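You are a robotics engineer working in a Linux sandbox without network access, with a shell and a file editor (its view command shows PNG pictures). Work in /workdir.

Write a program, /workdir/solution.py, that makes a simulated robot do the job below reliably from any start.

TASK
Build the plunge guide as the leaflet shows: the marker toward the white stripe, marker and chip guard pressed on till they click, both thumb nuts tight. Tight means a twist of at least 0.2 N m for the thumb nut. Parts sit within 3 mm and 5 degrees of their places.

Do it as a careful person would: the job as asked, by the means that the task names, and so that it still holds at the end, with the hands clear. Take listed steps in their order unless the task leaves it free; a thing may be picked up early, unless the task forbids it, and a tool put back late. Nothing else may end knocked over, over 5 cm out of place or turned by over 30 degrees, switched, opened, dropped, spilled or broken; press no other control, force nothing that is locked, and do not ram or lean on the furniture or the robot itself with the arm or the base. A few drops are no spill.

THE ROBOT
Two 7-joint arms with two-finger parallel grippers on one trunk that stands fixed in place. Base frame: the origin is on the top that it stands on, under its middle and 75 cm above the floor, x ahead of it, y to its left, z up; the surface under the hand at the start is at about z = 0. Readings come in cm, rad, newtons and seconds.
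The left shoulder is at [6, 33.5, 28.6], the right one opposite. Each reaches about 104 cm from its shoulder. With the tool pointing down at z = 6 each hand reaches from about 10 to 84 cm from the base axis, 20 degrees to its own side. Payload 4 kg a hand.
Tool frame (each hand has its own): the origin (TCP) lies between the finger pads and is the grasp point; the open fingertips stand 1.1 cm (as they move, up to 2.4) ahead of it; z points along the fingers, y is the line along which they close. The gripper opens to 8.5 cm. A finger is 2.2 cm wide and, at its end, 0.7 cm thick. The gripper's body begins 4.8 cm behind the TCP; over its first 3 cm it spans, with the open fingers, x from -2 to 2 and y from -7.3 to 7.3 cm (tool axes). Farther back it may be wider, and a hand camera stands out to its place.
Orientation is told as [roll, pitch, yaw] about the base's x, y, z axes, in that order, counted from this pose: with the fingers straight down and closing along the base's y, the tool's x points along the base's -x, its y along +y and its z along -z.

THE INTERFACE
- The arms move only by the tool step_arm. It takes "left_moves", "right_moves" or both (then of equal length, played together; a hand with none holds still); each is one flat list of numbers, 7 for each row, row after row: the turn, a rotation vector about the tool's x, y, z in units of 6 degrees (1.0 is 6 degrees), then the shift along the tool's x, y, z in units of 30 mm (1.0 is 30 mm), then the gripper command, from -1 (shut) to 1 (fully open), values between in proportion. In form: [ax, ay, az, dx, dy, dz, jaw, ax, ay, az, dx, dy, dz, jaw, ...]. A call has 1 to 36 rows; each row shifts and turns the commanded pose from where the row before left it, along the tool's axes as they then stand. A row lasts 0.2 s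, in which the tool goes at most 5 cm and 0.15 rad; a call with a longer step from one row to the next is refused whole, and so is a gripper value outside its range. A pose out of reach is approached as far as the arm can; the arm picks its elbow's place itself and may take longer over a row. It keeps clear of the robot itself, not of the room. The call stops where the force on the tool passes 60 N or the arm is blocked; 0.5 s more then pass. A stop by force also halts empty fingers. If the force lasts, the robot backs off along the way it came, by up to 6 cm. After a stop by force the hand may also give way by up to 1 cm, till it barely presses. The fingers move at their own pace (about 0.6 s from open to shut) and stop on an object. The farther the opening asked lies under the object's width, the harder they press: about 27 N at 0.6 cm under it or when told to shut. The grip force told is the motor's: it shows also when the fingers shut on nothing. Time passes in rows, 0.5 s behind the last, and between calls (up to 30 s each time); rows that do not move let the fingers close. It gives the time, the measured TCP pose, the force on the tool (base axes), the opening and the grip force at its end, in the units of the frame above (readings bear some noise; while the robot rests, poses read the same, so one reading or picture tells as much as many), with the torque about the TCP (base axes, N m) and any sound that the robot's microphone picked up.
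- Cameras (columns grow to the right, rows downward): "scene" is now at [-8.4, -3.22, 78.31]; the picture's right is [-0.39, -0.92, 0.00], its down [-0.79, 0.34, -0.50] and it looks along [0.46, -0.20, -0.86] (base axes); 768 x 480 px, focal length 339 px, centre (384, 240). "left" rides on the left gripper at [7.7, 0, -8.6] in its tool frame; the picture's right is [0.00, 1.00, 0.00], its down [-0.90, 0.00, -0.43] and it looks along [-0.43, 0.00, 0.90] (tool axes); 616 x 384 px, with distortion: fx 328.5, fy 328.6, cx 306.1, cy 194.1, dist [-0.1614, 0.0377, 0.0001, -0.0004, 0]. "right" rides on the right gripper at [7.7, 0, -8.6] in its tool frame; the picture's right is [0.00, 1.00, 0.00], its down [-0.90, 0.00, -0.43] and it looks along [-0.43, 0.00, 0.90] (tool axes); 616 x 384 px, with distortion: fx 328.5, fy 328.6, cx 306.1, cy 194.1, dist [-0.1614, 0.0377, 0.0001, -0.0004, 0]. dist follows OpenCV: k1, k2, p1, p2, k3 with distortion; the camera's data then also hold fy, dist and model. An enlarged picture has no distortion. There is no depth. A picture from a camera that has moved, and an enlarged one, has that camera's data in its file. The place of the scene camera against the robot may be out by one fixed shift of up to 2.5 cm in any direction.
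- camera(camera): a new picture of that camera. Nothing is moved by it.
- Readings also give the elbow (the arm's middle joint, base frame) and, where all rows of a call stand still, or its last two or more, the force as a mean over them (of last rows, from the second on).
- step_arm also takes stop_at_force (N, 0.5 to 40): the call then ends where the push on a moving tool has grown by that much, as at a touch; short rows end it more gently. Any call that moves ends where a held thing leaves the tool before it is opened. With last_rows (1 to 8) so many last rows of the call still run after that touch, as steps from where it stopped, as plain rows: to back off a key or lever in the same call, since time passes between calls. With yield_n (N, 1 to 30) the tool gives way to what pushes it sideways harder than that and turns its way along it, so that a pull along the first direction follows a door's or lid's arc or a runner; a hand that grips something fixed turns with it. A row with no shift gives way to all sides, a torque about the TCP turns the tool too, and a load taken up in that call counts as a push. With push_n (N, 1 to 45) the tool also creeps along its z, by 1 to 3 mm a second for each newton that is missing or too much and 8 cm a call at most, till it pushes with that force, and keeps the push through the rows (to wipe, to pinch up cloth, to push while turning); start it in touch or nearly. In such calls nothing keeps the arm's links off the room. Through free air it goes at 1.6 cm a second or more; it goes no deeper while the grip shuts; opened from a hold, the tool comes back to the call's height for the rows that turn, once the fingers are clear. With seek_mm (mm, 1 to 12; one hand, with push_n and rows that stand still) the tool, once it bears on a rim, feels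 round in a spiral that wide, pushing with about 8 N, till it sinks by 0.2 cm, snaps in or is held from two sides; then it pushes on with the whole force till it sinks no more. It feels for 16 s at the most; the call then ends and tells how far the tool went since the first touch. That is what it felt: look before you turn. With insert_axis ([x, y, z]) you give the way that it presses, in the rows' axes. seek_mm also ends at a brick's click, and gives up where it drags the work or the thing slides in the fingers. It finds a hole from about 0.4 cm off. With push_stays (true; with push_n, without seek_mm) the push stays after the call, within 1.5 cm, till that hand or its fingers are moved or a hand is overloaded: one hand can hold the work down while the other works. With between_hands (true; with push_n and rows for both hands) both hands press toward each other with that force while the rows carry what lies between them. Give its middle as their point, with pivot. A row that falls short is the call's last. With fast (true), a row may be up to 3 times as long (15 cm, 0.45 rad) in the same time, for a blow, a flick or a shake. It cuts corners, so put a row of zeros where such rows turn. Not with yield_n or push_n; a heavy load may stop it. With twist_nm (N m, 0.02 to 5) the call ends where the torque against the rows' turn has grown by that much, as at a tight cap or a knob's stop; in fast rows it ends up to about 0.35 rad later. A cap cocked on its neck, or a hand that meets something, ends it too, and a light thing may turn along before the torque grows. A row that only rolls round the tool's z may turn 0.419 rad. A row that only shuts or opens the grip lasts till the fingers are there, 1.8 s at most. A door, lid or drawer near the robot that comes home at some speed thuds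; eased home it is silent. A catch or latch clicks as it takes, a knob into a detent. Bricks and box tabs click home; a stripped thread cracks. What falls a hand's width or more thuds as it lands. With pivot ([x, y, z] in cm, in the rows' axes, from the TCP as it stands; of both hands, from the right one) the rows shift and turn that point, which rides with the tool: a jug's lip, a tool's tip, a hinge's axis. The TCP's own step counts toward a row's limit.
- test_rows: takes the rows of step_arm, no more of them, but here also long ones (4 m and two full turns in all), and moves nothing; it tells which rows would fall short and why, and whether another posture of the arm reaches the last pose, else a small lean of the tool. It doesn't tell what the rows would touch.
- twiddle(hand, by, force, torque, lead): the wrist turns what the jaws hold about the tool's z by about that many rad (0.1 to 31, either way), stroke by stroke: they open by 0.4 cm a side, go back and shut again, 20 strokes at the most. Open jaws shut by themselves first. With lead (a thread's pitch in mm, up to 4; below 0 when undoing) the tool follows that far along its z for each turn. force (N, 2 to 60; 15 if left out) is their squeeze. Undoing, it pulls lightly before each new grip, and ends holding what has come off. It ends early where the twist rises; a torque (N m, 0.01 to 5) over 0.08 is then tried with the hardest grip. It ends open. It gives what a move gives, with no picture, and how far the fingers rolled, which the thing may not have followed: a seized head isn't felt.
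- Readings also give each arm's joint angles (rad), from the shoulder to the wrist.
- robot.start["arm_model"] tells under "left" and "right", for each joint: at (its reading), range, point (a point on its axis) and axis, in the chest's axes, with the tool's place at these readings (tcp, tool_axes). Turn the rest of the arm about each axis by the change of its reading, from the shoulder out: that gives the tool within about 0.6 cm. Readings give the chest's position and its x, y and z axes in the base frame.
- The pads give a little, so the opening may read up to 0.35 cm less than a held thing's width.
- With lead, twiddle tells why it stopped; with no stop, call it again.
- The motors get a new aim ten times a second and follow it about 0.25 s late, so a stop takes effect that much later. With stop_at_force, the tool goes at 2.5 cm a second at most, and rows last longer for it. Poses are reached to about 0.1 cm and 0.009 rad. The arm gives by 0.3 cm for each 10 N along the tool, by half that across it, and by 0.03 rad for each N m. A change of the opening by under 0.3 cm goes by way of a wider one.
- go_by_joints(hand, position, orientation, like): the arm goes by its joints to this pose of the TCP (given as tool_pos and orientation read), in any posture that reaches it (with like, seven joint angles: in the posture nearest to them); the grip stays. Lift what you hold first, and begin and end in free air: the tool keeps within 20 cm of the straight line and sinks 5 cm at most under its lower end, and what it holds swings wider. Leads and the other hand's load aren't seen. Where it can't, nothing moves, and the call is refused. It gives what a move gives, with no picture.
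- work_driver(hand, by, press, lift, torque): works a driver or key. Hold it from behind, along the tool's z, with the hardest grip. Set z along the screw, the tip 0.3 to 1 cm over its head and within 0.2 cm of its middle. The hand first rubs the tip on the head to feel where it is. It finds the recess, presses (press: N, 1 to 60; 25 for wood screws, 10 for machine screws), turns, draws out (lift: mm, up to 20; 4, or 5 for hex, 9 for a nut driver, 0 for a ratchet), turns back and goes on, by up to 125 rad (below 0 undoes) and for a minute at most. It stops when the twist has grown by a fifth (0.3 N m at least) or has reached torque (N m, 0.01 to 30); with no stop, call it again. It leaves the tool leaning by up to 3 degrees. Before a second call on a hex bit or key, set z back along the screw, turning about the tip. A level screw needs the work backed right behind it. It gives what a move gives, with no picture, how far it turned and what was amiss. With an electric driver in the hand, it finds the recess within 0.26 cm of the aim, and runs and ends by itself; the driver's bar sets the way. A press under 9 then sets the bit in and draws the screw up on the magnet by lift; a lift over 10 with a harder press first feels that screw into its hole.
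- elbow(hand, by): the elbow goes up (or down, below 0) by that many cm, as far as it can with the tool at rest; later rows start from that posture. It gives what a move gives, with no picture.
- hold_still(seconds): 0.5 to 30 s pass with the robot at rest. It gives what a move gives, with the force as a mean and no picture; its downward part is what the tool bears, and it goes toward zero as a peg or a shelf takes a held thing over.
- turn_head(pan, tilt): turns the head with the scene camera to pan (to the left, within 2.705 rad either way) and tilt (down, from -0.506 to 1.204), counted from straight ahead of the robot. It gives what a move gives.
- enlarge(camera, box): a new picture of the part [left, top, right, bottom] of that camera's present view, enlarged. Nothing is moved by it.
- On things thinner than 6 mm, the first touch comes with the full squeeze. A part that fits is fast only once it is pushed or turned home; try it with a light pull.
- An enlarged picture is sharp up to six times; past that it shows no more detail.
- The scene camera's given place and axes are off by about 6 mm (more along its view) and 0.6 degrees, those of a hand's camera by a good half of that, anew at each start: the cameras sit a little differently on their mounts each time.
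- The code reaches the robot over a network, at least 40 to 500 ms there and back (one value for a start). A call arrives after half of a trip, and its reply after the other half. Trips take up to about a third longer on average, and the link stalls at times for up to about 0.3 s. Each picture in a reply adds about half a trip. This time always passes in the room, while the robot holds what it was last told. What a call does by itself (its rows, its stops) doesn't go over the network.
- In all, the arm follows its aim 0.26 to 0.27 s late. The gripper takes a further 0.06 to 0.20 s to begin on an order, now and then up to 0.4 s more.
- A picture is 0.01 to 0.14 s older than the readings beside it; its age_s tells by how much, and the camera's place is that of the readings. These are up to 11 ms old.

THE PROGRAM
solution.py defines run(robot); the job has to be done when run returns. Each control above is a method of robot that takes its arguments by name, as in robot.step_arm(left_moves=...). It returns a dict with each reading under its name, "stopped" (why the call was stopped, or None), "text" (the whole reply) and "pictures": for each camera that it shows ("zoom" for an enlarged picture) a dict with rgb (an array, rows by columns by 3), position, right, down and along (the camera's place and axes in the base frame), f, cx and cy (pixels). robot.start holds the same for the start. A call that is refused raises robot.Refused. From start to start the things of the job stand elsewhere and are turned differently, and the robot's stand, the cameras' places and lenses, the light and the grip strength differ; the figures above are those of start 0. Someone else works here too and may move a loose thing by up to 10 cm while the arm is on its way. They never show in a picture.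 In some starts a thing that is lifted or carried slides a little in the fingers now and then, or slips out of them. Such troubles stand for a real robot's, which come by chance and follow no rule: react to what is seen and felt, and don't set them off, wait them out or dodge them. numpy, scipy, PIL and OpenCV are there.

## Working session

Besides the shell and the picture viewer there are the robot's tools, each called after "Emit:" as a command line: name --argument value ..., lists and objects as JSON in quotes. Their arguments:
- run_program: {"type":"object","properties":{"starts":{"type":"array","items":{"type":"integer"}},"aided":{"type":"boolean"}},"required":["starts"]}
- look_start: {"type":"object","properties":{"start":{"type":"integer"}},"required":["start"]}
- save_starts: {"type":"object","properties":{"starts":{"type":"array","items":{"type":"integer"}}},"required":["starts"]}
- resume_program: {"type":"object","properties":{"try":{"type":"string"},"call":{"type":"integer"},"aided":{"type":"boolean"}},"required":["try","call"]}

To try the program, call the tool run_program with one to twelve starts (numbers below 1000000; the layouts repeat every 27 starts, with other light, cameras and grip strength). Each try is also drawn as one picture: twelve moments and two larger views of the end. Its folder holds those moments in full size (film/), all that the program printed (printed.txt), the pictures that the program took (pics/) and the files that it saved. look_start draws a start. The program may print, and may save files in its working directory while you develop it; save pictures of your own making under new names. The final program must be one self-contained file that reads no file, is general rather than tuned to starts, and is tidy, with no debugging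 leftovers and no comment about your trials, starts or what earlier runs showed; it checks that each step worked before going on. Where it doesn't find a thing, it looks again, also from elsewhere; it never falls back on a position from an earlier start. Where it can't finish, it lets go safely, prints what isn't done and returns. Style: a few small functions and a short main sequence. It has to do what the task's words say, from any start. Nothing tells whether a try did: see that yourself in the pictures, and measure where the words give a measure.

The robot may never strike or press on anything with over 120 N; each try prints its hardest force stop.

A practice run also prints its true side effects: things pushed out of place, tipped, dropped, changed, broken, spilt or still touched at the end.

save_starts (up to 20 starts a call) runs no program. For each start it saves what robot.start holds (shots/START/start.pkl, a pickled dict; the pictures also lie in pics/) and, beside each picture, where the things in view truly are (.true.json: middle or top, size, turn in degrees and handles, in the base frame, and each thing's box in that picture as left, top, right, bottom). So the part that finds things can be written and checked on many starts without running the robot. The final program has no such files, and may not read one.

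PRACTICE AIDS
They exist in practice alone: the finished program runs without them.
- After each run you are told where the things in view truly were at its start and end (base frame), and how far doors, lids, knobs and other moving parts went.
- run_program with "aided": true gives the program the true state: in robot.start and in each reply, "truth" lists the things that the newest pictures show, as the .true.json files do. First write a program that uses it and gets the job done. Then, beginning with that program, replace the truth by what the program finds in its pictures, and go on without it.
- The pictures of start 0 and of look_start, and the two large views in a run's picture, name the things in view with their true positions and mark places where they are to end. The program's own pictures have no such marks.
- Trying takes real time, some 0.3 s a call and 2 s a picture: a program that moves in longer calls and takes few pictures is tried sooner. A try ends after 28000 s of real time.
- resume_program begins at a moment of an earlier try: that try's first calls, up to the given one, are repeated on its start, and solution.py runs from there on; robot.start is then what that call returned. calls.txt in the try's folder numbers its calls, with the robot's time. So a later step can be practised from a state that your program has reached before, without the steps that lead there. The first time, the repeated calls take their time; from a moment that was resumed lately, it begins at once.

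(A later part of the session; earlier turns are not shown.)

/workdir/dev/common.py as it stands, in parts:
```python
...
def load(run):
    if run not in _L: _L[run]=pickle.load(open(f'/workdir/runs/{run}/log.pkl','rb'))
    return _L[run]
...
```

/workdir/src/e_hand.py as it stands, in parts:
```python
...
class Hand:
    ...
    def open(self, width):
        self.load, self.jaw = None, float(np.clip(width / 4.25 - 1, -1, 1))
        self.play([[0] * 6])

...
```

Emit:
run_program --starts '[0,1,2,3,4,5,6,7,8,9,10,12]' --aided true

```text
start 0: the program ran to its end; ended at 594 s after 355 calls; force stops 0; side effects: none; picture: runs/015_start0/film.png
truly, at the start (base frame, cm): plunge guide base middle [27.4, -0.9, 8.6], turned -59.0 degrees; drill bush middle [12.7, 8.2, 1.4], turned -89.0 degrees; green spring middle [34.3, 14.3, 2.8], turned -78.0 degrees; green spring middle [39.4, 17.2, 2.8], turned -45.0 degrees; guide carriage middle [8.2, -13.9, 1.5], turned -124.0 degrees; flanged bearing middle [27.4, 27.3, 1.2], turned -72.0 degrees; drill spindle middle [36.2, 26.1, 7.8], turned -66.0 degrees; guide bridge middle [28.2, -32.7, 1.6], turned -25.0 degrees; chip guard middle [24.6, 17.3, 1.7], turned -121.0 degrees; thumb nut middle [39.7, -12.7, 0.9], turned -93.0 degrees; thumb nut middle [33.3, -22.5, 0.9], turned -89.0 degrees; leaflet middle [53.6, -8.7, 13.3], turned -92.0 degrees; spindle stand middle [36.3, 26.0, 3.0], turned -66.0 degrees; bridge rest middle [28.2, -32.7, 0.5], turned -27.0 degrees
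truly, at the end (base frame, cm): plunge guide base middle [27.4, -0.9, 8.6], turned -59.0 degrees; drill bush middle [27.4, -0.9, 1.8], turned -179.0 degrees; green spring middle [24.5, 3.8, 4.6], turned -68.0 degrees; green spring middle [30.2, -5.7, 4.6], turned -60.0 degrees; guide carriage middle [26.0, -1.8, 8.8], turned -59.0 degrees; flanged bearing middle [27.4, -1.0, 10.3], turned -29.0 degrees; drill spindle middle [27.4, -1.0, 9.7], turned -120.0 degrees; guide bridge middle [27.4, -1.0, 15.6], turned -59.0 degrees; chip guard middle [27.4, -0.9, 3.5], turned 149.0 degrees; tracking marker middle [24.0, -3.0, 10.2], turned 70.0 degrees; thumb nut middle [30.2, -5.7, 17.8], turned 146.0 degrees; thumb nut middle [24.6, 3.8, 17.8], turned 49.0 degrees

start 1: the program ran to its end; ended at 589 s after 338 calls; force stops 0; side effects: none; picture: runs/015_start1/film.png
truly, at the start (base frame, cm): plunge guide base middle [21.8, 0.5, 8.6], turned -97.0 degrees; drill bush middle [12.3, 6.8, 1.4], turned -95.0 degrees; green spring middle [28.7, 14.6, 2.8], turned -65.0 degrees; green spring middle [16.8, 14.4, 2.8], turned -56.0 degrees; guide carriage middle [16.8, -18.8, 1.5], turned -73.0 degrees; flanged bearing middle [10.7, 22.7, 1.2], turned -69.0 degrees; drill spindle middle [27.2, 32.2, 7.8], turned -83.0 degrees; guide bridge middle [29.5, -36.9, 1.6], turned -16.0 degrees; chip guard middle [9.0, 14.4, 1.7], turned -108.0 degrees; tracking marker middle [13.3, -31.4, 1.7], turned -84.0 degrees; thumb nut middle [29.0, -13.3, 0.9], turned -87.0 degrees; thumb nut middle [26.9, -22.4, 0.9], turned -69.0 degrees; leaflet middle [50.3, -2.5, 13.3], turned -111.0 degrees; spindle stand middle [27.2, 32.1, 3.0], turned -83.0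 degrees; bridge rest middle [29.5, -36.9, 0.5], turned -18.0 degrees
truly, at the end (base frame, cm): plunge guide base middle [21.8, 0.5, 8.6], turned -97.0 degrees; drill bush middle [21.8, 0.5, 1.8], turned -148.0 degrees; green spring middle [21.0, -5.0, 4.6], turned -63.0 degrees; green spring middle [22.6, 5.9, 4.6], turned -76.0 degrees; guide carriage middle [20.2, 0.7, 8.8], turned -97.0 degrees; flanged bearing middle [21.8, 0.5, 10.3], turned 89.0 degrees; drill spindle middle [21.8, 0.5, 9.7], turned -157.0 degrees; guide bridge middle [21.8, 0.5, 15.6], turned -98.0 degrees; chip guard middle [21.8, 0.5, 3.5], turned -160.0 degrees; tracking marker middle [17.8, 1.0, 10.2], turned 28.0 degrees; thumb nut middle [22.5, 6.0, 17.8], turned 8.0 degrees; thumb nut middle [21.1, -4.9, 17.8], turned 43.0 degrees

start 2: the program ran to its end; ended at 583 s after 375 calls; force stops 0; side effects: none; picture: runs/015_start2/film.png
truly, at the start (base frame, cm): plunge guide base middle [23.5, -1.7, 8.6], turned -97.0 degrees; drill bush middle [21.4, 14.2, 1.4], turned -82.0 degrees; green spring middle [27.3, 14.9, 2.8], turned -83.0 degrees; green spring middle [29.9, 19.4, 2.8], turned -10.0 degrees; guide carriage middle [19.0, -21.0, 1.5], turned -80.0 degrees; flanged bearing middle [11.6, 26.1, 1.2], turned -118.0 degrees; drill spindle middle [30.5, 27.4, 7.8], turned -110.0 degrees; guide bridge middle [19.7, -34.2, 1.6], turned 12.0 degrees; chip guard middle [9.8, 11.5, 1.7], turned -90.0 degrees; tracking marker middle [27.7, -28.4, 1.7], turned -94.0 degrees; thumb nut middle [30.4, -16.4, 0.9], turned -101.0 degrees; thumb nut middle [31.9, -22.2, 0.9], turned -105.0 degrees; leaflet middle [52.5, 0.8, 13.3], turned -72.0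 degrees; spindle stand middle [30.5, 27.3, 3.0], turned -110.0 degrees; bridge rest middle [19.7, -34.2, 0.5], turned 10.0 degrees
truly, at the end (base frame, cm): plunge guide base middle [23.4, -1.7, 8.6], turned -97.0 degrees; drill bush middle [23.5, -1.7, 1.8], turned -88.0 degrees; green spring middle [22.8, -7.1, 4.6], turned -92.0 degrees; green spring middle [24.1, 3.8, 4.6], turned 29.0 degrees; guide carriage middle [21.9, -1.5, 8.8], turned -97.0 degrees; flanged bearing middle [23.5, -1.7, 10.3], turned 8.0 degrees; drill spindle middle [23.5, -1.7, 9.7], turned -158.0 degrees; guide bridge middle [23.4, -1.7, 15.6], turned -97.0 degrees; chip guard middle [23.4, -1.7, 3.5], turned -142.0 degrees; tracking marker middle [19.5, -1.2, 10.2], turned 169.0 degrees; thumb nut middle [22.8, -7.2, 17.8], turned -8.0 degrees; thumb nut middle [24.1, 3.8, 17.8], turned -12.0 degrees
trouble: the fingers missed the carriage
trouble: the carriage slipped out

start 3: the program ran to its end; ended at 620 s after 380 calls; force stops 0; side effects: none; picture: runs/015_start3/film.png
truly, at the start (base frame, cm): plunge guide base middle [23.4, 8.2, 8.6], turned -93.0 degrees; drill bush middle [12.4, 10.6, 1.4], turned -65.0 degrees; green spring middle [22.5, 22.0, 2.8], turned -72.0 degrees; green spring middle [33.1, 18.4, 2.8], turned -25.0 degrees; guide carriage middle [22.6, -9.9, 1.5], turned -93.0 degrees; drill spindle middle [37.1, 34.4, 7.8], turned -52.0 degrees; guide bridge middle [28.3, -24.3, 1.6], turned 12.0 degrees; chip guard middle [8.0, 18.7, 1.7], turned -96.0 degrees; tracking marker middle [13.2, -27.7, 1.7], turned -127.0 degrees; thumb nut middle [34.2, -2.3, 0.9], turned -106.0 degrees; thumb nut middle [30.4, -7.7,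 0.9], turned -82.0 degrees; spindle stand middle [37.2, 34.3, 3.0], turned -52.0 degrees; leaflet middle [51.8, 4.4, 13.3], turned -102.0 degrees; bridge rest middle [28.3, -24.3, 0.5], turned 10.0 degrees
truly, at the end (base frame, cm): plunge guide base middle [23.4, 8.2, 8.6], turned -93.0 degrees; drill bush middle [23.4, 8.2, 1.8], turned -94.0 degrees; green spring middle [23.1, 2.6, 4.6], turned -71.0 degrees; green spring middle [23.7, 13.7, 4.6], turned 88.0 degrees; guide carriage middle [21.9, 8.2, 8.8], turned -93.0 degrees; flanged bearing middle [23.5, 8.1, 10.3], turned -138.0 degrees; drill spindle middle [23.5, 8.1, 9.7], turned -109.0 degrees; guide bridge middle [23.4, 8.2, 15.6], turned -93.0 degrees; chip guard middle [23.4, 8.2, 3.5], turned -84.0 degrees; tracking marker middle [19.5, 8.4, 10.2], turned 20.0 degrees; thumb nut middle [23.1, 2.7, 17.8], turned 67.0 degrees; thumb nut middle [23.7, 13.7, 17.8], turned 88.0 degrees
trouble: the spring slipped out
trouble: the fingers missed the carriage
trouble: the bridge slipped out

start 4: the program ran to its end; ended at 674 s after 402 calls; force stops 0; side effects: none; picture: runs/015_start4/film.png
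truly, at the start (base frame, cm): plunge guide base middle [20.9, 19.7, 8.6], turned -92.0 degrees; drill bush middle [15.4, 34.1, 1.4], turned -101.0 degrees; green spring middle [30.4, 19.5, 2.8], turned -69.0 degrees; green spring middle [21.1, 34.3, 2.8], turned -19.0 degrees; guide carriage middle [16.6, 1.1, 1.5], turned -111.0 degrees; drill spindle middle [38.4, 34.8, 7.8], turned -51.0 degrees; guide bridge middle [20.1, -12.1, 1.6], turned -12.0 degrees; chip guard middle [23.8, 44.2, 1.7], turned -103.0 degrees; tracking marker middle [11.3, -22.7, 1.7], turned -85.0 degrees; thumb nut middle [29.9, 6.8, 0.9], turned -98.0 degrees; thumb nut middle [31.6, -5.4, 0.9], turned -86.0 degrees; leaflet middle [48.0, 5.1, 13.3], turned -94.0 degrees; spindle stand middle [38.5, 34.7, 3.0], turned -51.0 degrees; bridge rest middle [20.1, -12.1, 0.5], turned -14.0 degrees
truly, at the end (base frame, cm): plunge guide base middle [20.9, 19.7, 8.6], turned -92.0 degrees; green spring middle [21.1, 25.2, 4.6], turned -65.0 degrees; green spring middle [20.6, 14.2, 4.6], turned -58.0 degrees; guide carriage middle [19.3, 19.8, 8.8], turned -92.0 degrees; flanged bearing middle [20.9, 19.7, 10.3], turned 117.0 degrees; drill spindle middle [20.8, 19.7, 9.7], turned -112.0 degrees; guide bridge middle [20.9, 19.7, 15.6], turned -93.0 degrees; chip guard middle [20.9, 19.7, 3.5], turned 153.0 degrees; tracking marker middle [16.9, 19.9, 10.2], turned -132.0 degrees; thumb nut middle [20.6, 14.2, 17.8], turned 59.0 degrees; thumb nut middle [21.1, 25.2, 17.8], turned 86.0 degrees
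trouble: the fingers missed the bearing

start 5: the program ran to its end; ended at 711 s after 368 calls; force stops 0; side effects: none; picture: runs/015_start5/film.png
truly, at the start (base frame, cm): plunge guide base middle [26.5, 18.1, 8.6], turned -80.0 degrees; drill bush middle [14.0, 26.7, 1.4], turned -80.0 degrees; green spring middle [30.8, 30.6, 2.8], turned -75.0 degrees; green spring middle [20.8, 33.1, 2.8], turned 8.0 degrees; guide carriage middle [16.0, -0.8, 1.5], turned -86.0 degrees; drill spindle middle [36.4, 43.8, 7.8], turned -85.0 degrees; guide bridge middle [25.9, -16.2, 1.6], turned -4.0 degrees; chip guard middle [26.5, 41.2, 1.7], turned -54.0 degrees; tracking marker middle [30.7, -10.6, 1.7], turned -119.0 degrees; thumb nut middle [30.8, 4.0, 0.9], turned -121.0 degrees; thumb nut middle [30.2, -4.7, 0.9], turned -101.0 degrees; leaflet middle [50.5, 14.9, 13.3], turned -103.0 degrees; spindle stand middle [36.4, 43.7, 3.0], turned -85.0 degrees; bridge rest middle [25.9, -16.2, 0.5], turned -6.0 degrees
truly, at the end (base frame, cm): plunge guide base middle [26.5, 18.0, 8.6], turned -80.0 degrees; drill bush middle [26.5, 18.0, 1.8], turned -72.0 degrees; green spring middle [27.4, 12.6, 4.6], turned -76.0 degrees; green spring middle [25.5, 23.4, 4.6], turned 0.0 degrees; guide carriage middle [24.9, 17.8, 8.8], turned -80.0 degrees; flanged bearing middle [26.5, 18.0, 10.3], turned 158.0 degrees; drill spindle middle [26.5, 18.0, 9.7], turned -141.0 degrees; guide bridge middle [26.5, 18.0, 15.6], turned -80.0 degrees; chip guard middle [26.5, 18.0, 3.5], turned -31.0 degrees; tracking marker middle [22.5, 17.4, 10.2], turned -155.0 degrees; thumb nut middle [27.4, 12.6, 17.8], turned 50.0 degrees; thumb nut middle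 [25.5, 23.5, 17.8], turned 85.0 degrees

start 6: the program ran to its end; ended at 648 s after 382 calls; force stops 0; side effects: none; picture: runs/015_start6/film.png
truly, at the start (base frame, cm): plunge guide base middle [26.0, 19.8, 8.6], turned -91.0 degrees; drill bush middle [16.3, 28.2, 1.4], turned -114.0 degrees; green spring middle [33.3, 34.0, 2.8], turned -71.0 degrees; green spring middle [21.5, 35.2, 2.8], turned 2.0 degrees; guide carriage middle [12.4, 10.5, 1.5], turned -89.0 degrees; drill spindle middle [36.3, 48.0, 7.8], turned -107.0 degrees; guide bridge middle [29.8, -13.2, 1.6], turned 0.0 degrees; chip guard middle [24.9, 44.9, 1.7], turned -64.0 degrees; tracking marker middle [12.8, -20.3, 1.7], turned -104.0 degrees; thumb nut middle [25.8, 7.7, 0.9], turned -85.0 degrees; thumb nut middle [28.5, 2.8, 0.9], turned -55.0 degrees; spindle stand middle [36.3, 47.9, 3.0], turned -107.0 degrees; leaflet middle [51.7, 19.3, 13.3], turned -100.0 degrees; bridge rest middle [29.8, -13.2, 0.5], turned -2.0 degrees
truly, at the end (base frame, cm): plunge guide base middle [25.9, 19.8, 8.6], turned -91.0 degrees; drill bush middle [25.9, 19.7, 1.8], turned -41.0 degrees; green spring middle [25.7, 14.3, 4.6], turned -126.0 degrees; green spring middle [26.0, 25.3, 4.6], turned -35.0 degrees; guide carriage middle [24.3, 19.8, 8.8], turned -91.0 degrees; flanged bearing middle [25.9, 19.7, 10.3], turned 92.0 degrees; drill spindle middle [25.9, 19.7, 9.7], turned 164.0 degrees; guide bridge middle [25.9, 19.8, 15.6], turned 89.0 degrees; chip guard middle [25.9, 19.8, 3.5], turned -51.0 degrees; tracking marker middle [21.9, 19.8, 10.2], turned -89.0 degrees; thumb nut middle [25.8, 14.3, 17.8], turned 83.0 degrees; thumb nut middle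 [26.0, 25.3, 17.8], turned 87.0 degrees

start 7: the program ran to its end; ended at 536 s after 327 calls; force stops 0; side effects: none; picture: runs/015_start7/film.png
truly, at the start (base frame, cm): plunge guide base middle [23.1, -10.8, 8.6], turned -108.0 degrees; drill bush middle [7.8, -6.2, 1.4], turned -73.0 degrees; green spring middle [34.1, -5.8, 2.8], turned -88.0 degrees; green spring middle [25.8, 11.5, 2.8], turned 1.0 degrees; guide carriage middle [18.6, -32.9, 1.5], turned -96.0 degrees; flanged bearing middle [7.5, 15.6, 1.2], turned -62.0 degrees; drill spindle middle [33.6, 18.8, 7.8], turned -125.0 degrees; guide bridge middle [37.7, -43.0, 1.6], turned 16.0 degrees; chip guard middle [18.1, 6.4, 1.7], turned -65.0 degrees; tracking marker middle [24.5, -53.1, 1.7], turned -68.0 degrees; thumb nut middle [31.6, -26.7, 0.9], turned -93.0 degrees; thumb nut middle [31.4, -33.5, 0.9], turned -64.0 degrees; leaflet middle [51.6, -14.8, 13.3], turned -96.0 degrees; bridge rest middle [37.7, -43.0, 0.5], turned 14.0 degrees; spindle stand middle [33.5, 18.8, 3.0], turned -125.0 degrees
truly, at the end (base frame, cm): plunge guide base middle [23.1, -10.8, 8.6], turned -108.0 degrees; drill bush middle [23.1, -10.9, 1.8], turned -78.0 degrees; green spring middle [24.8, -5.6, 4.6], turned -83.0 degrees; green spring middle [21.3, -16.1, 4.6], turned -36.0 degrees; guide carriage middle [21.6, -10.3, 8.8], turned -108.0 degrees; flanged bearing middle [23.1, -10.8, 10.3], turned -108.0 degrees; drill spindle middle [23.1, -10.8, 9.7], turned -153.0 degrees; guide bridge middle [23.1, -10.8, 15.6], turned 72.0 degrees; chip guard middle [23.1, -10.8, 3.5], turned -68.0 degrees; tracking marker middle [19.3, -9.6, 10.2], turned -41.0 degrees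; thumb nut middle [21.4, -16.1, 17.8], turned -11.0 degrees; thumb nut middle [24.9, -5.6, 17.8], turned 37.0 degrees

start 8: the program ran to its end; ended at 851 s after 505 calls; force stops 0; side effects: none; picture: runs/015_start8/film.png
truly, at the start (base frame, cm): plunge guide base middle [25.6, 2.3, 8.6], turned -88.0 degrees; drill bush middle [22.0, 15.4, 1.4], turned -61.0 degrees; green spring middle [16.6, 19.6, 2.8], turned -56.0 degrees; green spring middle [29.8, 23.7, 2.8], turned 12.0 degrees; guide carriage middle [22.0, -16.4, 1.5], turned -88.0 degrees; flanged bearing middle [17.3, 36.6, 1.2], turned -101.0 degrees; drill spindle middle [32.0, 33.3, 7.8], turned -57.0 degrees; guide bridge middle [33.6, -31.6, 1.6], turned 1.0 degrees; chip guard middle [8.5, 14.9, 1.7], turned -58.0 degrees; tracking marker middle [30.6, -25.2, 1.7], turned -61.0 degrees; thumb nut middle [29.8, -12.0, 0.9], turned -72.0 degrees; thumb nut middle [35.5, -13.5, 0.9], turned -119.0 degrees; spindle stand middle [32.0, 33.2, 3.0], turned -57.0 degrees; leaflet middle [49.0, 1.9, 13.3], turned -91.0 degrees; bridge rest middle [33.6, -31.6, 0.5], turned -1.0 degrees
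truly, at the end (base frame, cm): plunge guide base middle [25.6, 2.3, 8.6], turned -88.0 degrees; drill bush middle [25.7, 2.3, 1.8], turned -88.0 degrees; green spring middle [25.5, 7.7, 4.6], turned -80.0 degrees; green spring middle [25.8, -3.3, 4.6], turned 25.0 degrees; guide carriage middle [24.1, 2.2, 8.8], turned -88.0 degrees; flanged bearing middle [25.7, 2.3, 10.3], turned -16.0 degrees; drill spindle middle [25.7, 2.3, 9.7], turned -118.0 degrees; guide bridge middle [33.4, -32.3, 1.6], turned -1.0 degrees; chip guard middle [25.6, 2.3, 3.5], turned -99.0 degrees; tracking marker middle [21.7, 2.1, 10.2], turned 0.0 degrees; thumb nut middle [29.8, -12.0, 0.9], turned -72.0 degrees; thumb nut middle [35.5, -13.5, 0.9], turned -119.0 degrees
trouble: the left arm has no free way
trouble: the left arm has no free way
trouble: the left arm has no free way
trouble: the left arm has no free way
trouble: the left arm has no free way
trouble: the left arm has no free way
trouble: the left arm has no free way
trouble: the left arm has no free way
trouble: the left arm has no free way
the bridge can't be fitted; not done: bridge, thumb nut, thumb nut

start 9: the program ran to its end; ended at 630 s after 372 calls; force stops 0; side effects: none; picture: runs/015_start9/film.png
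truly, at the start (base frame, cm): plunge guide base middle [20.0, 19.5, 8.6], turned -70.0 degrees; drill bush middle [19.7, 33.3, 1.4], turned -107.0 degrees; green spring middle [32.1, 24.4, 2.8], turned -60.0 degrees; green spring middle [28.6, 36.4, 2.8], turned -50.0 degrees; guide carriage middle [12.1, -2.7, 1.5], turned -78.0 degrees; drill spindle middle [30.6, 49.6, 7.8], turned -71.0 degrees; guide bridge middle [13.2, -16.2, 1.6], turned 4.0 degrees; chip guard middle [21.7, 39.9, 1.7], turned -67.0 degrees; tracking marker middle [25.7, -15.2, 1.7], turned -89.0 degrees; thumb nut middle [21.7, 2.2, 0.9], turned -59.0 degrees; thumb nut middle [32.1, -2.0, 0.9], turned -52.0 degrees; spindle stand middle [30.7, 49.5, 3.0], turned -71.0 degrees; leaflet middle [52.0, 32.0, 13.3], turned -96.0 degrees; bridge rest middle [13.2, -16.2, 0.5], turned 2.0 degrees
truly, at the end (base frame, cm): plunge guide base middle [20.0, 19.5, 8.6], turned -70.0 degrees; drill bush middle [20.0, 19.6, 1.8], turned -58.0 degrees; green spring middle [18.2, 24.8, 4.6], turned -174.0 degrees; green spring middle [21.9, 14.3, 4.6], turned -67.0 degrees; guide carriage middle [18.5, 19.0, 8.8], turned -70.0 degrees; flanged bearing middle [20.1, 19.5, 10.3], turned 174.0 degrees; drill spindle middle [20.1, 19.5, 9.7], turned -162.0 degrees; guide bridge middle [20.0, 19.5, 15.6], turned -70.0 degrees; chip guard middle [20.0, 19.5, 3.5], turned -106.0 degrees; tracking marker middle [16.3, 18.2, 10.2], turned -114.0 degrees; thumb nut middle [18.2, 24.7, 17.8], turned 47.0 degrees; thumb nut middle [21.9, 14.4, 17.8], turned 141.0 degrees

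start 10: the program ran to its end; ended at 621 s after 342 calls; force stops 0; side effects: none; picture: runs/015_start10/film.png
truly, at the start (base frame, cm): plunge guide base middle [24.5, 7.8, 8.6], turned -91.0 degrees; drill bush middle [14.1, 13.3, 1.4], turned -112.0 degrees; green spring middle [30.6, 23.7, 2.8], turned -58.0 degrees; green spring middle [14.2, 21.4, 2.8], turned 17.0 degrees; guide carriage middle [12.4, -6.6, 1.5], turned -88.0 degrees; flanged bearing middle [17.2, 38.0, 1.2], turned -67.0 degrees; drill spindle middle [29.4, 41.3, 7.8], turned -83.0 degrees; guide bridge middle [36.0, -21.8, 1.6], turned -11.0 degrees; chip guard middle [23.7, 24.0, 1.7], turned -84.0 degrees; tracking marker middle [27.0, -27.9, 1.7], turned -59.0 degrees; thumb nut middle [29.1, -6.4, 0.9], turned -111.0 degrees; thumb nut middle [40.2, -9.5, 0.9], turned -63.0 degrees; leaflet middle [51.8, 16.6, 13.3], turned -93.0 degrees; spindle stand middle [29.4, 41.2, 3.0], turned -83.0 degrees; bridge rest middle [36.0, -21.8, 0.5], turned -13.0 degrees
truly, at the end (base frame, cm): plunge guide base middle [24.5, 7.8, 8.6], turned -91.0 degrees; drill bush middle [24.5, 7.8, 1.8], turned -143.0 degrees; green spring middle [24.6, 13.3, 4.6], turned -42.0 degrees; green spring middle [24.5, 2.3, 4.6], turned 73.0 degrees; guide carriage middle [22.9, 7.8, 8.8], turned -91.0 degrees; flanged bearing middle [24.5, 7.8, 10.3], turned 97.0 degrees; drill spindle middle [24.6, 7.8, 9.7], turned -151.0 degrees; guide bridge middle [24.5, 7.8, 15.6], turned -91.0 degrees; chip guard middle [24.5, 7.8, 3.5], turned -83.0 degrees; tracking marker middle [20.5, 7.9, 10.2], turned 16.0 degrees; thumb nut middle [24.6, 13.3, 17.8], turned 54.0 degrees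; thumb nut middle [24.4, 2.3, 17.8], turned 84.0 degrees
trouble: the carriage slipped out

start 12: the program ran to its end; ended at 593 s after 365 calls; force stops 0; side effects: none; picture: runs/015_start12/film.png
truly, at the start (base frame, cm): plunge guide base middle [25.1, 3.2, 8.6], turned -100.0 degrees; drill bush middle [14.8, 14.1, 1.4], turned -100.0 degrees; green spring middle [30.9, 18.1, 2.8], turned -88.0 degrees; green spring middle [26.8, 16.0, 2.8], turned 5.0 degrees; guide carriage middle [10.5, -13.9, 1.5], turned -66.0 degrees; flanged bearing middle [22.9, 33.3, 1.2], turned -129.0 degrees; drill spindle middle [36.3, 33.1, 7.8], turned -75.0 degrees; guide bridge middle [24.6, -29.1, 1.6], turned -26.0 degrees; chip guard middle [22.9, 25.0, 1.7], turned -99.0 degrees; tracking marker middle [19.5, -39.7, 1.7], turned -82.0 degrees; thumb nut middle [31.8, -10.5, 0.9], turned -59.0 degrees; thumb nut middle [32.2, -18.7, 0.9], turned -81.0 degrees; leaflet middle [53.0, -4.5, 13.3], turned -73.0 degrees; spindle stand middle [36.3, 33.0, 3.0], turned -75.0 degrees; bridge rest middle [24.6, -29.1, 0.5], turned -28.0 degrees
truly, at the end (base frame, cm): plunge guide base middle [25.1, 3.2, 8.6], turned -100.0 degrees; drill bush middle [25.1, 3.2, 1.8], turned -139.0 degrees; green spring middle [24.2, -2.3, 4.6], turned -81.0 degrees; green spring middle [26.0, 8.6, 4.6], turned 16.0 degrees; guide carriage middle [23.5, 3.5, 8.8], turned -100.0 degrees; flanged bearing middle [25.1, 3.2, 10.3], turned -173.0 degrees; drill spindle middle [25.2, 3.2, 9.7], turned -147.0 degrees; guide bridge middle [25.0, 3.2, 15.6], turned -100.0 degrees; chip guard middle [25.1, 3.2, 3.5], turned -139.0 degrees; tracking marker middle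 [21.2, 3.9, 10.2], turned 28.0 degrees; thumb nut middle [26.0, -6.7, 1.3], turned -18.0 degrees; thumb nut middle [26.0, 8.6, 17.8], turned 15.0 degrees
trouble: the thumb nut isn't seen in its place
trouble: no hand can take the thumb nut to its place
trouble: no hand can take the thumb nut to its place
trouble: no hand can take the thumb nut to its place
trouble: no hand can take the thumb nut to its place
trouble: no hand can take the thumb nut to its place
trouble: no hand can take the thumb nut to its place
trouble: no hand can take the thumb nut to its place
trouble: no hand can take the thumb nut to its place
the thumb nut can't be fitted; not done: thumb nut
```

```bash
cd /workdir && N=14 python3 dev/odd.py 015
```

```text
== 015_start0
   156 fit#65 spring r 0.96 p1 d [-0.08 0.01 0.21] true-off [0.13 0.12 0.37] tilt 0
   214 press left done 8 z 12.42
   215 press left done 14 z 12.18
   276 fit#95 spindle l 0.83 p0 d [ 0.11 -0.01 0.35] true-off [ 0.02 -0.11 0.35] tilt 0
   355 END real 1043
== 015_start1
   127 fit#53 spring r 0.98 p3 d [-0.01 0. 0.11] true-off [0.02 0.18 0.36] tilt 0
   176 REFUSED go_by_joints it found no way there; nothing moved
   249 SLID [-0.03 -0.07 -0.04] [-0.3 0.7 -0. ]
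   274 SLID [-0.02 -0.01 0.01] [-0. 0.9 -0. ]
   337 END real 972
== 015_start2
   105 fit#45 spring r 0.92 p1 d [-0. -0. 0.06] true-off [0.07 0.16 0.39] tilt 0
   105 fit#46 spring r 0.92 p1 d [-0. -0. 0.06] true-off [0.07 0.16 0.39] tilt 0
   155 RELEASE the fingers missed the carriage
   164 fit#57 carriage l 0.29 p0 d [-0.04 0.01 0. ] true-off [ 8.66 15.91 7.3 ] tilt 0 yaw -8.5
   165 fit#58 carriage r 0.23 p0 d [0.01 0. 0. ] true-off [ 9.27 16.67 7.3 ] tilt 0 yaw -7.9
   176 > step_arm stopped in row 5 (left hand): the held thing left the tool
   176 RELEASE the carriage slipped out
   185 fit#64 carriage l 0.27 p0 d [ 0.06 -0. 0. ] true-off [10.33 16.02 7.3 ] tilt 0 yaw -7.5
   186 fit#65 carriage r 0.22 p0 d [ 0.06 -0.02 0. ] true-off [10.85 16.07 7.3 ] tilt 0 yaw -6.8
   312 SLID [-0.02 0.01 -0.22] [-0. -0.6 -0.3]
   375 END real 1038
== 015_start3
   104 > go_by_joints heard: thud | stopped (right hand): the held thing left the tool
   104 RELEASE the spring slipped out
   110 fit#45 spring r 0.18 p0 d [ 0. -0.01 0. ] true-off [ 0.76 -8.29 1.75] tilt 0
   111 fit#46 spring l 0.35 p0 d [ 0.05 -0.02 0. ] true-off [ 1.47 -8.67 1.75] tilt 0
   112 fit#48 spring r 0.52 p90 d [ 0. -0.06 0.05] true-off [-0.22 1.03 -1.68] tilt 0
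   112 fit#49 spring r 0.43 p90 d [ 0. -0.14 0.04] true-off [-0.57 0.97 -1.68] tilt 0
   112 fit#50 spring r 0.45 p90 d [ 0. 0.01 -0.14] true-off [-0.23 0.88 -1.68] tilt 0
   150 fit#63 spring r 0.93 p1 d [-0.01 0.01 -0.07] true-off [0.08 0.2 0.44] tilt 0
   169 RELEASE the fingers missed the carriage
   178 fit#67 carriage l 0.29 p0 d [0.08 0.02 0. ] true-off [ 7.04 18.14 7.3 ] tilt 0 yaw 1.3
   179 fit#68 carriage r 0.18 p0 d [ 0.01 -0.03 0. ] true-off [ 7.47 18.73 7.3 ] tilt 0 yaw -2.4
   285 fit#97 spindle l 0.84 p0 d [0.11 0.08 0.39] true-off [-0.01 -0.02 0.39] tilt 0
   294 > step_arm stopped in row 5 (left hand): the held thing left the tool
   294 RELEASE the bridge slipped out
== 015_start4
   174 fit#61 spring r 0.92 p1 d [-0.15 0.01 0.13] true-off [-0. 0.12 0.44] tilt 0
   174 SLID [-0.15 0.01 0.13] [ 0.1 1. -0. ]
   225 SLID [0.02 0. 0.27] [ 0.1 -1.6 0. ]
   248 SLID [-0.03 0. -0.23] [0. 2.6 0. ]
   261 RELEASE the fingers missed the bearing
   270 fit#85 bearing r 0.32 p0 d [ 0.03 -0. 0. ] true-off [-9.53 17.96 9.1 ] tilt 0
   271 fit#86 bearing l 0.31 p0 d [-0.04 0.04 0. ] true-off [-9.51 19.08 9.1 ] tilt 0
   272 fit#88 bearing r 0.58 p180 d [0.03 0.03 0. ] true-off [-0.23 0.01 0. ] tilt 0
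   272 fit#89 bearing r 0.48 p90 d [ 0. -0. 0.01] true-off [ 0.23 -0.25 0.4 ] tilt 0
   272 fit#90 bearing r 0.42 p90 d [ 0. -0.01 -0.02] true-off [ 0.15 -0.42 0.4 ] tilt 0
   306 fit#100 spindle l 0.67 p0 d [-0.01 -0.01 -0.07] true-off [-0.11 -0.04 -0.07] tilt 0
   315 SLID [ 0.09 -0. -0.03] [ 0. -0.7 -0. ]
   326 fit#104 spindle l 0.83 p0 d [0.11 0.09 0.5 ] true-off [-0.04 -0.07 0.5 ] tilt 0
   328 fit#105 spindle l 0.85 p0 d [0.06 0.13 0.42] true-off [ 0.01 -0.01 0.42] tilt 0
== 015_start5
   107 SLID [-0.2 -0. 0.4] [ 0.1 -0.4 -0. ]
   155 fit#61 spring r 0.94 p1 d [-0.1 -0. 0.07] true-off [0.08 0.06 0.35] tilt 0
   155 fit#62 spring r 0.95 p1 d [-0.03 -0. -0.03] true-off [0.08 0.07 0.37] tilt 0
   155 SLID [-0.1 -0. 0.07] [-0. 0.8 0. ]
   238 press right done 8 z 11.62
   283 SLID [0.07 0.04 0.05] [ 0.2 -0.2 -0. ]
   368 END real 1106
== 015_start6
   89 > step_arm the right tool went since the first touch: [-0.04, -0.09, -1.31] | stopped in row 5 (right hand): it sank and bears again, or is held from two sides
   89 press right done 12 z 4.80
   138 press right done 8 z 5.49
   139 press right done 14 z 5.09
   158 fit#61 spring r 0.96 p1 d [-0.05 -0. 0. ] true-off [-0.04 0.15 0.34] tilt 0
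   158 SLID [-0.12 0.01 0.07] [ 0.1 1. -0. ]
   185 fit#67 spring l 0.94 p1 d [-0.08 -0. 0.27] true-off [ 0.06 -0.1 0.36] tilt 1
   185 fit#68 spring l 0.96 p1 d [-0.1 -0. 0.03] true-off [ 0.08 -0.12 0.42] tilt 1
   185 SLID [-0.08 -0. 0.27] [-0.1 -1. -0. ]
   193 lower left done True off [ 0.09 -0.17 4.63] (4.8,)
   382 END real 1121
== 015_start7
   147 fit#56 carriage l 0.65 p0 d [-0.04 0.06 0. ] true-off [0.06 0.05 0. ] tilt 0 yaw -0.3
   171 fit#62 carriage l 0.59 p0 d [-0. 0.02 0.15] true-off [ 0.01 -0.08 0.15] tilt 0 yaw 0.1
   229 fit#80 spindle l 0.67 p2 d [0.04 0.01 0.01] true-off [-0.04 0.06 0.01] tilt 1
   327 END real 924
== 015_start8
   84 SLID [ 0.01 -0. 0.57] [0.1 0.1 0. ]
   131 fit#54 spring r 0.96 p2 d [-0.18 -0. 0.12] true-off [0.15 0.19 0.31] tilt 0
   131 SLID [-0.07 -0. 0.28] [-0.1 -0.7 0. ]
   137 lower right done True off [0.14 0.17 4.67] (4.8,)
   157 SLID [ 0. -0. -0.24] [ 0. -0.1 -0.1]
   247 fit#83 spindle l 0.85 p0 d [0.03 0.08 0.39] true-off [ 0.06 -0.1 0.39] tilt 0
   259 RELEASE the left arm has no free way
   287 RELEASE the left arm has no free way
   315 RELEASE the left arm has no free way
   343 RELEASE the left arm has no free way
   355 REFUSED go_by_joints it found no way there; nothing moved
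   371 RELEASE the left arm has no free way
   399 RELEASE the left arm has no free way
   427 RELEASE the left arm has no free way
== 015_start9
   144 SLID [-0.1 -0. 0.36] [ 0. -1.3 -0. ]
   150 lower right done True off [ 0.02 -0.17 4.64] (4.8,)
   169 fit#66 spring r 0.97 p1 d [-0.13 -0.02 0.09] true-off [0.19 0.11 0.42] tilt 1
   169 fit#67 spring r 0.95 p1 d [-0.06 -0.02 -0.01] true-off [0.19 0.12 0.44] tilt 1
   169 SLID [-0.13 -0.02 0.09] [-0.2 1. 0. ]
   229 press right done 8 z 11.93
   257 lower left done True off [-0.15 0.02 -0.01] (0,)
   279 SLID [0.04 0.01 0.06] [ 0.1 -0.5 -0. ]
   312 > step_arm the left tool went since the first touch: [-0.15, 0.2, -2.18] | stopped in row 5 (left hand): it sank and bears again, or is held from two sides
   312 press left done 12 z 17.48
   312 lower left done True off [-0.15 0.1 0. ] (0,)
   372 END real 1061
== 015_start10
   101 fit#45 spring r 0.96 p1 d [-0.11 0.02 0.1 ] true-off [0.13 0.19 0.4 ] tilt 0
   101 SLID [-0.12 0.02 0.4 ] [-0. -1.4 -0. ]
   108 lower right done True off [0.05 0.18 4.6 ] (4.8,)
   128 fit#51 spring r 0.68 p1 d [-0.23 -0. 0.26] true-off [0.2 0.17 0.64] tilt 0
   128 SLID [ 0. 0. -0.29] [-0. -0.2 0. ]
   151 > step_arm heard: thud | stopped in row 4 (left hand): the held thing left the tool
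   151 RELEASE the carriage slipped out
   160 fit#58 carriage l 0.24 p0 d [-0.03 0. 0. ] true-off [10.47 14.48 7.3 ] tilt 0 yaw 10.1
   161 fit#59 carriage r 0.25 p0 d [ 0.03 -0.03 0. ] true-off [10.53 14.93 7.3 ] tilt 0 yaw 10.4
   249 SLID [-0.07 0. -0.21] [-0. 0.3 0. ]
   276 SLID [-0.02 0. -0.25] [-0. -0.8 -0.2]
   342 END real 1030
== 015_start12
   102 fit#44 spring r 0.97 p2 d [-0.07 0. 0.04] true-off [0.07 0.21 0.32] tilt 0
   102 fit#45 spring r 0.97 p2 d [-0.07 0. 0.04] true-off [0.07 0.21 0.32] tilt 0
   127 fit#52 spring r 0.94 p2 d [-0.04 0.01 -0.06] true-off [0.14 0.19 0.44] tilt 0
   127 SLID [-0.14 0.01 0.45] [-0.1 -1.3 0. ]
   133 lower right done True off [0.09 0.18 4.7 ] (4.8,)
   228 SLID [-0.07 0.04 -0. ] [ 0.1 -0.4 -0. ]
   305 > twiddle heard: thud | fingers rolled: 3.316 | strokes: 2 | stopped: the grip shut on nothing
   310 fit#102 thumb nut l 0.07 p0 d [-0.04 -0.01 0.04] true-off [ -1.83 -10.79 0.14] tilt 0
   312 fit#103 thumb nut l 0.13 p0 d [-0.01 -0.13 -0.2 ] true-off [ -1.95 -10.8 -0.1 ] tilt 0
   314 fit#104 thumb nut l 0.11 p0 d [-0. 0.06 0.27] true-off [ -1.77 -10.84 0.37] tilt 0
   314 RELEASE the thumb nut isn't seen in its place
   320 fit#106 thumb nut l 0.16 p0 d [ 0.05 -0.08 0. ] true-off [ -1.6 -10.65 0.1 ] tilt 0
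   321 fit#107 thumb nut r 0.14 p0 d [-0. -0.04 0. ] true-off [ -1.56 -10.61 0.1 ] tilt 0
   322 fit#109 thumb nut l 0.74 p90 d [ 0. -0. 0.02] true-off [0.1 0.59 0.05] tilt 90
```

```bash
cd /workdir && cat lg.sh; grep -nE "^\[(29[0-9]|30[0-9]) " runs/015_start12/log.txt | cut -c1-220; echo; grep -nE "^\[(25[0-9]|26[0-3]) " runs/015_start8/log.txt | cut -c1-220; echo; grep -nE "^\[(14[5-9]|15[0-9]) " runs/015_start2/log.txt | cut -c1-220;  echo; grep -nE "^\[(16[0-9]) " runs/015_start3/log.txt | cut -c1-220; echo; grep -nE "^\[(25[0-9]|26[0-3]) " runs/015_start4/log.txt | cut -c1-220
```

```text
#!/bin/sh
# lg.sh run_start [from-pattern]
sed -n "/${2:-find_parts}/,\$p" /workdir/runs/$1/log.txt | grep -v '^  File\|^    \|^$' | grep -v '^\(left\|right\)[_ ]\|^chest\|^head\|^time_s\|^truth' | sed 's/np.float64//g; s/; the commanded pose now lies.*//; s/  */ /g' | cut -c1-${3:-190}
158:[294 457s]   fit#97 thumb nut l 0.99 at [ 31.71 -10.5    0.  ] p0 d [ 0.01 -0.    0.  ] [0. 0. 0.] true-off [0.01 0.   0.  ] tilt 0
159:[294 457s]   fit#98 thumb nut l 0.99 at [ 31.73 -10.54   0.04] p0 d [-0.04  0.    0.04] [0.  0.3 0. ] true-off [ 0.03 -0.03  0.04] tilt 0
160:[294 457s] take left thumb nut done w 2.68 q [-1.   0.8 -0.   1.6  0.   0.7 -0. ] cpu 0.4
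161:[298 462s]   fit#99 base l 0.82 at [25.14  3.18  0.  ] p0 d [-0.04  0.07  0.  ] [ 0.  0. -0.] true-off [ 0.04 -0.02  0.  ] tilt 0 yaw -0.1
162:[300 464s]   fit#100 thumb nut l 1.00 at [24.29 -2.27 20.17] p0 d [ 0.01 -0.   -0.02] [-0.  0.  0.] true-off [-0.01 -0.07 -0.03] tilt 0
163:[300 464s]   fit#101 thumb nut l 1.00 at [24.29 -2.3  20.2 ] p0 d [ 0.08 -0.   -0.09] [-0.   0.3  0. ] true-off [-0.01 -0.09 -0.  ] tilt 0
164:[304 469s]   > step_arm stopped in row 7 (left hand): F; the commanded pose now lies on the row's line, as far along as the tool got
165:[305 492s]   > twiddle heard: thud | fingers rolled: 3.316 | strokes: 2 | stopped: the grip shut on nothing
166:[308 495s] put left done w 1.0 q [-0.6  0.3 -0.7  1.6  0.2  1.2  0.6] cpu 0.9

136:[253 394s]   fit#84 bridge l 0.97 at [ 33.66 -31.67   1.  ] p0 d [ 0.04 -0.04  0.  ] [ 0.   0.  -0.4] true-off [ 0.06 -0.07  0.  ] tilt 0 yaw 179.4
137:[258 399s]   fit#85 bridge l 0.94 at [ 33.67 -31.67   1.  ] p0 d [-0.01  0.    0.  ] [0.  0.  0.4] true-off [0.07 0.03 0.  ] tilt 0 yaw 179.9
138:[258 399s]   fit#86 bridge l 0.94 at [ 33.67 -31.67   0.98] p0 d [ 0.01 -0.   -0.02] [-0.   0.1  0. ] true-off [ 0.06  0.03 -0.02] tilt 0 yaw 179.9
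139:[258 399s] take left bridge done w 3.39 q [-1.2  1.2  0.   0.6 -0.   1.3 -1.2] cpu 2.7
140:[259 400s] put left TROUBLE the left arm has no free way
141:[259 400s] RELEASE the left arm has no free way
142:[262 408s]   fit#87 bridge l 0.94 at [ 33.69 -31.72   4.03] p0 d [-0.  0.  0.] [-0.  0. -0.] true-off [-0.01 -0.02  0.03] tilt 0 yaw 179.9
143:[262 408s]   fit#88 bridge l 0.94 at [ 33.69 -31.72   4.03] p0 d [-0.  0.  0.] [-0.  0. -0.] true-off [-0.01 -0.02  0.03] tilt 0 yaw 179.9

79:[145 227s] put right done w 3.18 q [ 1.   0.1  0.   2.1 -0.   1.   0.1] cpu 1.0
80:[147 228s]   fit#54 spring r 1.00 at [22.83 -7.16  1.76] p0 d [-0.02  0.05 -0.04] [ 0.  0. -0.] true-off [ 0.03 -0.06 -0.09] tilt 0
81:[147 228s] inspect right spring done w 3.18 q [ 1.   0.1  0.   2.1 -0.   1.   0.1] cpu 0.3
82:[147 228s] plan carriage done left 0 cost 0.0 via None cpu 0.0
83:[151 238s]   fit#55 carriage l 0.83 at [ 20.59 -20.76   0.  ] p0 d [0.03 0.04 0.  ] [ 0.   0.  -0.4] true-off [ 0.01 -0.03  0.  ] tilt 0 yaw -0.2
84:[155 243s] take left carriage TROUBLE the fingers missed the carriage
85:[155 243s] RELEASE the fingers missed the carriage

95:[161 246s]   fit#64 spring r 0.99 at [23.15  2.61  1.87] p0 d [0.03 0.06 0.07] [0. 0. 0.] true-off [0.05 0.01 0.02] tilt 0
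96:[161 246s] inspect right spring done w 3.25 q [ 1.1  0.3  0.   1.8 -0.   1.  -0.1] cpu 0.3
97:[161 246s] plan carriage done left 0 cost 0.2 via None cpu 0.0
98:[165 256s]   fit#65 carriage l 0.82 at [24.13 -9.98  0.  ] p0 d [0.   0.03 0.  ] [ 0.   0.  -0.1] true-off [-0.06  0.01  0.  ] tilt 0 yaw -0.1
99:[169 262s] take left carriage TROUBLE the fingers missed the carriage
100:[169 262s] RELEASE the fingers missed the carriage

134:[250 409s]   > step_arm stopped in row 9 (left hand): F; the commanded pose now lies on the row's line, as far along as the tool got
135:[253 413s] set_down left done w 4.04 q [-1.1  0.7 -0.   1.4 -0.   1.7 -0.1] cpu 0.4
136:[253 413s] plan bearing done right 0 cost 2.5 via None cpu 0.5
137:[257 424s]   fit#83 bearing r 0.98 at [21.81 -0.29  0.  ] p0 d [ 0.02 -0.01  0.  ] [ 0.  0. -0.] true-off [-0.09  0.01  0.  ] tilt 0
138:[261 430s] take right bearing TROUBLE the fingers missed the bearing
139:[261 430s] RELEASE the fingers missed the bearing
```

```bash
cd /workdir && cat > dev/calls.py <<'E'
import sys,pickle,numpy as np
# calls.py RUN_startN from to
D=pickle.load(open(f'/workdir/runs/{sys.argv[1]}/log.pkl','rb'))
for i in range(int(sys.argv[2]),int(sys.argv[3])+1):
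    name,kw,r=D['calls'][i-1]
    side='left' if 'left_moves' in kw or kw.get('hand')=='left' or kw.get('camera')=='left' else 'right'
    if name in('enlarge','camera'): print(i,name); continue
    print(i,name,side[0],{k:v for k,v in kw.items() if k not in('position','orientation','like','hand','insert_axis')},r.get('time_s'),r.get(side+'_tool_pos'),r.get(side+'_orientation'),'F',r.get(side+'_ft_force'),'w',r.get(side+'_grip_width'),r.get(side+'_gripper_force'),(r.get('stopped') or '')[:50])
E
python3 dev/calls.py 015_start2 149 155; echo; python3 dev/calls.py 015_start3 165 169; echo; python3 dev/calls.py 015_start4 257 261; echo;  python3 dev/calls.py 015_start12 299 306
```

```text
149 step_arm l {'left_moves': 1} 233.2 [40.01, 38.14, 49.94] [-0.004, -0.002, 3.142] F [-0.2, 0.1, -0.2] w 5.23 0.2 
150 go_by_joints l {} 237.5 [20.51, -20.91, 11.52] [0.002, -0.004, 1.749] F [-0.4, 0.2, 0.2] w 5.23 0.0 
151 enlarge
152 step_arm l {'left_moves': 2} 238.8 [20.57, -20.82, 6.94] [0.002, 0.002, 1.742] F [-0.2, -0.2, 0.4] w 5.23 0.0 
153 step_arm l {'left_moves': 7, 'stop_at_force': 6} 240.8 [20.65, -20.58, 3.49] [-0.005, 0.003, 1.742] F [0.1, -0.2, 0.0] w 5.23 0.1 
154 step_arm l {'left_moves': 1} 241.6 [20.61, -20.77, 3.6] [0.002, 0.0, 1.742] F [0.9, 0.4, -0.2] w 5.23 0.1 
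155 step_arm l {'left_moves': 1} 242.8 [20.6, -20.77, 3.59] [0.002, 0.0, 1.742] F [-0.4, -0.1, 0.6] w 0.0 32.6 

165 enlarge
166 step_arm l {'left_moves': 2} 257.4 [24.26, -10.06, 7.0] [0.004, 0.0, 1.518] F [-0.6, -0.7, -0.5] w 5.24 0.0 
167 step_arm l {'left_moves': 7, 'stop_at_force': 6} 259.4 [24.13, -9.95, 3.53] [-0.005, -0.002, 1.518] F [-0.1, -1.2, 0.3] w 5.24 0.1 
168 step_arm l {'left_moves': 1} 260.2 [24.08, -9.94, 3.54] [-0.002, 0.0, 1.513] F [-0.8, -0.5, -0.6] w 5.24 0.0 
169 step_arm l {'left_moves': 1} 261.6 [24.11, -9.95, 3.57] [-0.002, 0.0, 1.513] F [0.5, 0.3, 0.4] w 0.0 17.8 

257 enlarge
258 step_arm r {'right_moves': 2} 425.6 [21.8, -0.18, 6.45] [-0.004, 0.002, -2.094] F [-1.3, -0.2, -0.9] w 4.42 0.0 
259 step_arm r {'right_moves': 6, 'stop_at_force': 6} 427.4 [21.75, -0.29, 3.74] [-0.004, 0.002, -2.096] F [-0.5, 0.1, -0.3] w 4.41 0.1 
260 step_arm r {'right_moves': 1} 428.2 [21.8, -0.25, 3.82] [0.002, -0.004, -2.096] F [-0.9, -0.1, 0.3] w 4.41 0.2 
261 step_arm r {'right_moves': 1} 429.9 [21.8, -0.24, 3.83] [0.002, -0.004, -2.096] F [-0.1, 0.1, -0.4] w 0.0 18.5 

299 step_arm l {'left_moves': 3} 463.6 [24.31, -2.19, 22.92] [0.002, 0.002, 1.393] F [0.2, 0.2, -0.4] w 2.68 20.5 
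300 enlarge
301 step_arm l {'left_moves': 4, 'stop_at_force': 6} 465.3 [24.21, -2.13, 21.34] [0.004, 0.0, 1.393] F [0.1, -0.6, 0.1] w 2.68 20.7 
302 step_arm l {'left_moves': 1, 'stop_at_force': 6} 466.1 [24.23, -2.17, 20.89] [0.002, 0.0, 1.393] F [-0.6, 0.6, -0.6] w 2.68 20.6 
303 step_arm l {'left_moves': 1, 'stop_at_force': 6} 466.9 [24.25, -2.16, 20.56] [0.0, 0.009, 1.401] F [-0.7, -0.5, -0.4] w 2.68 20.5 
304 step_arm l {'left_moves': 9, 'stop_at_force': 3} 468.7 [24.18, -2.24, 19.79] [0.006, 0.0, 1.393] F [-2.3, 1.1, -1.1] w 2.68 20.4 stopped in row 7 (left hand): the force on the too
305 twiddle l {'by': 4, 'lead': 1.25, 'torque': 0.3} 491.7 [24.12, -2.65, 19.72] [0.001, -0.002, 1.241] F [-0.3, 0.5, -0.1] w 0.02 12.8 the grip shut on nothing
306 step_arm l {'left_moves': 1} 492.6 [24.12, -2.65, 19.72] [0.001, -0.002, 1.241] F [0.7, -0.8, 0.3] w 1.0 0.0 
```

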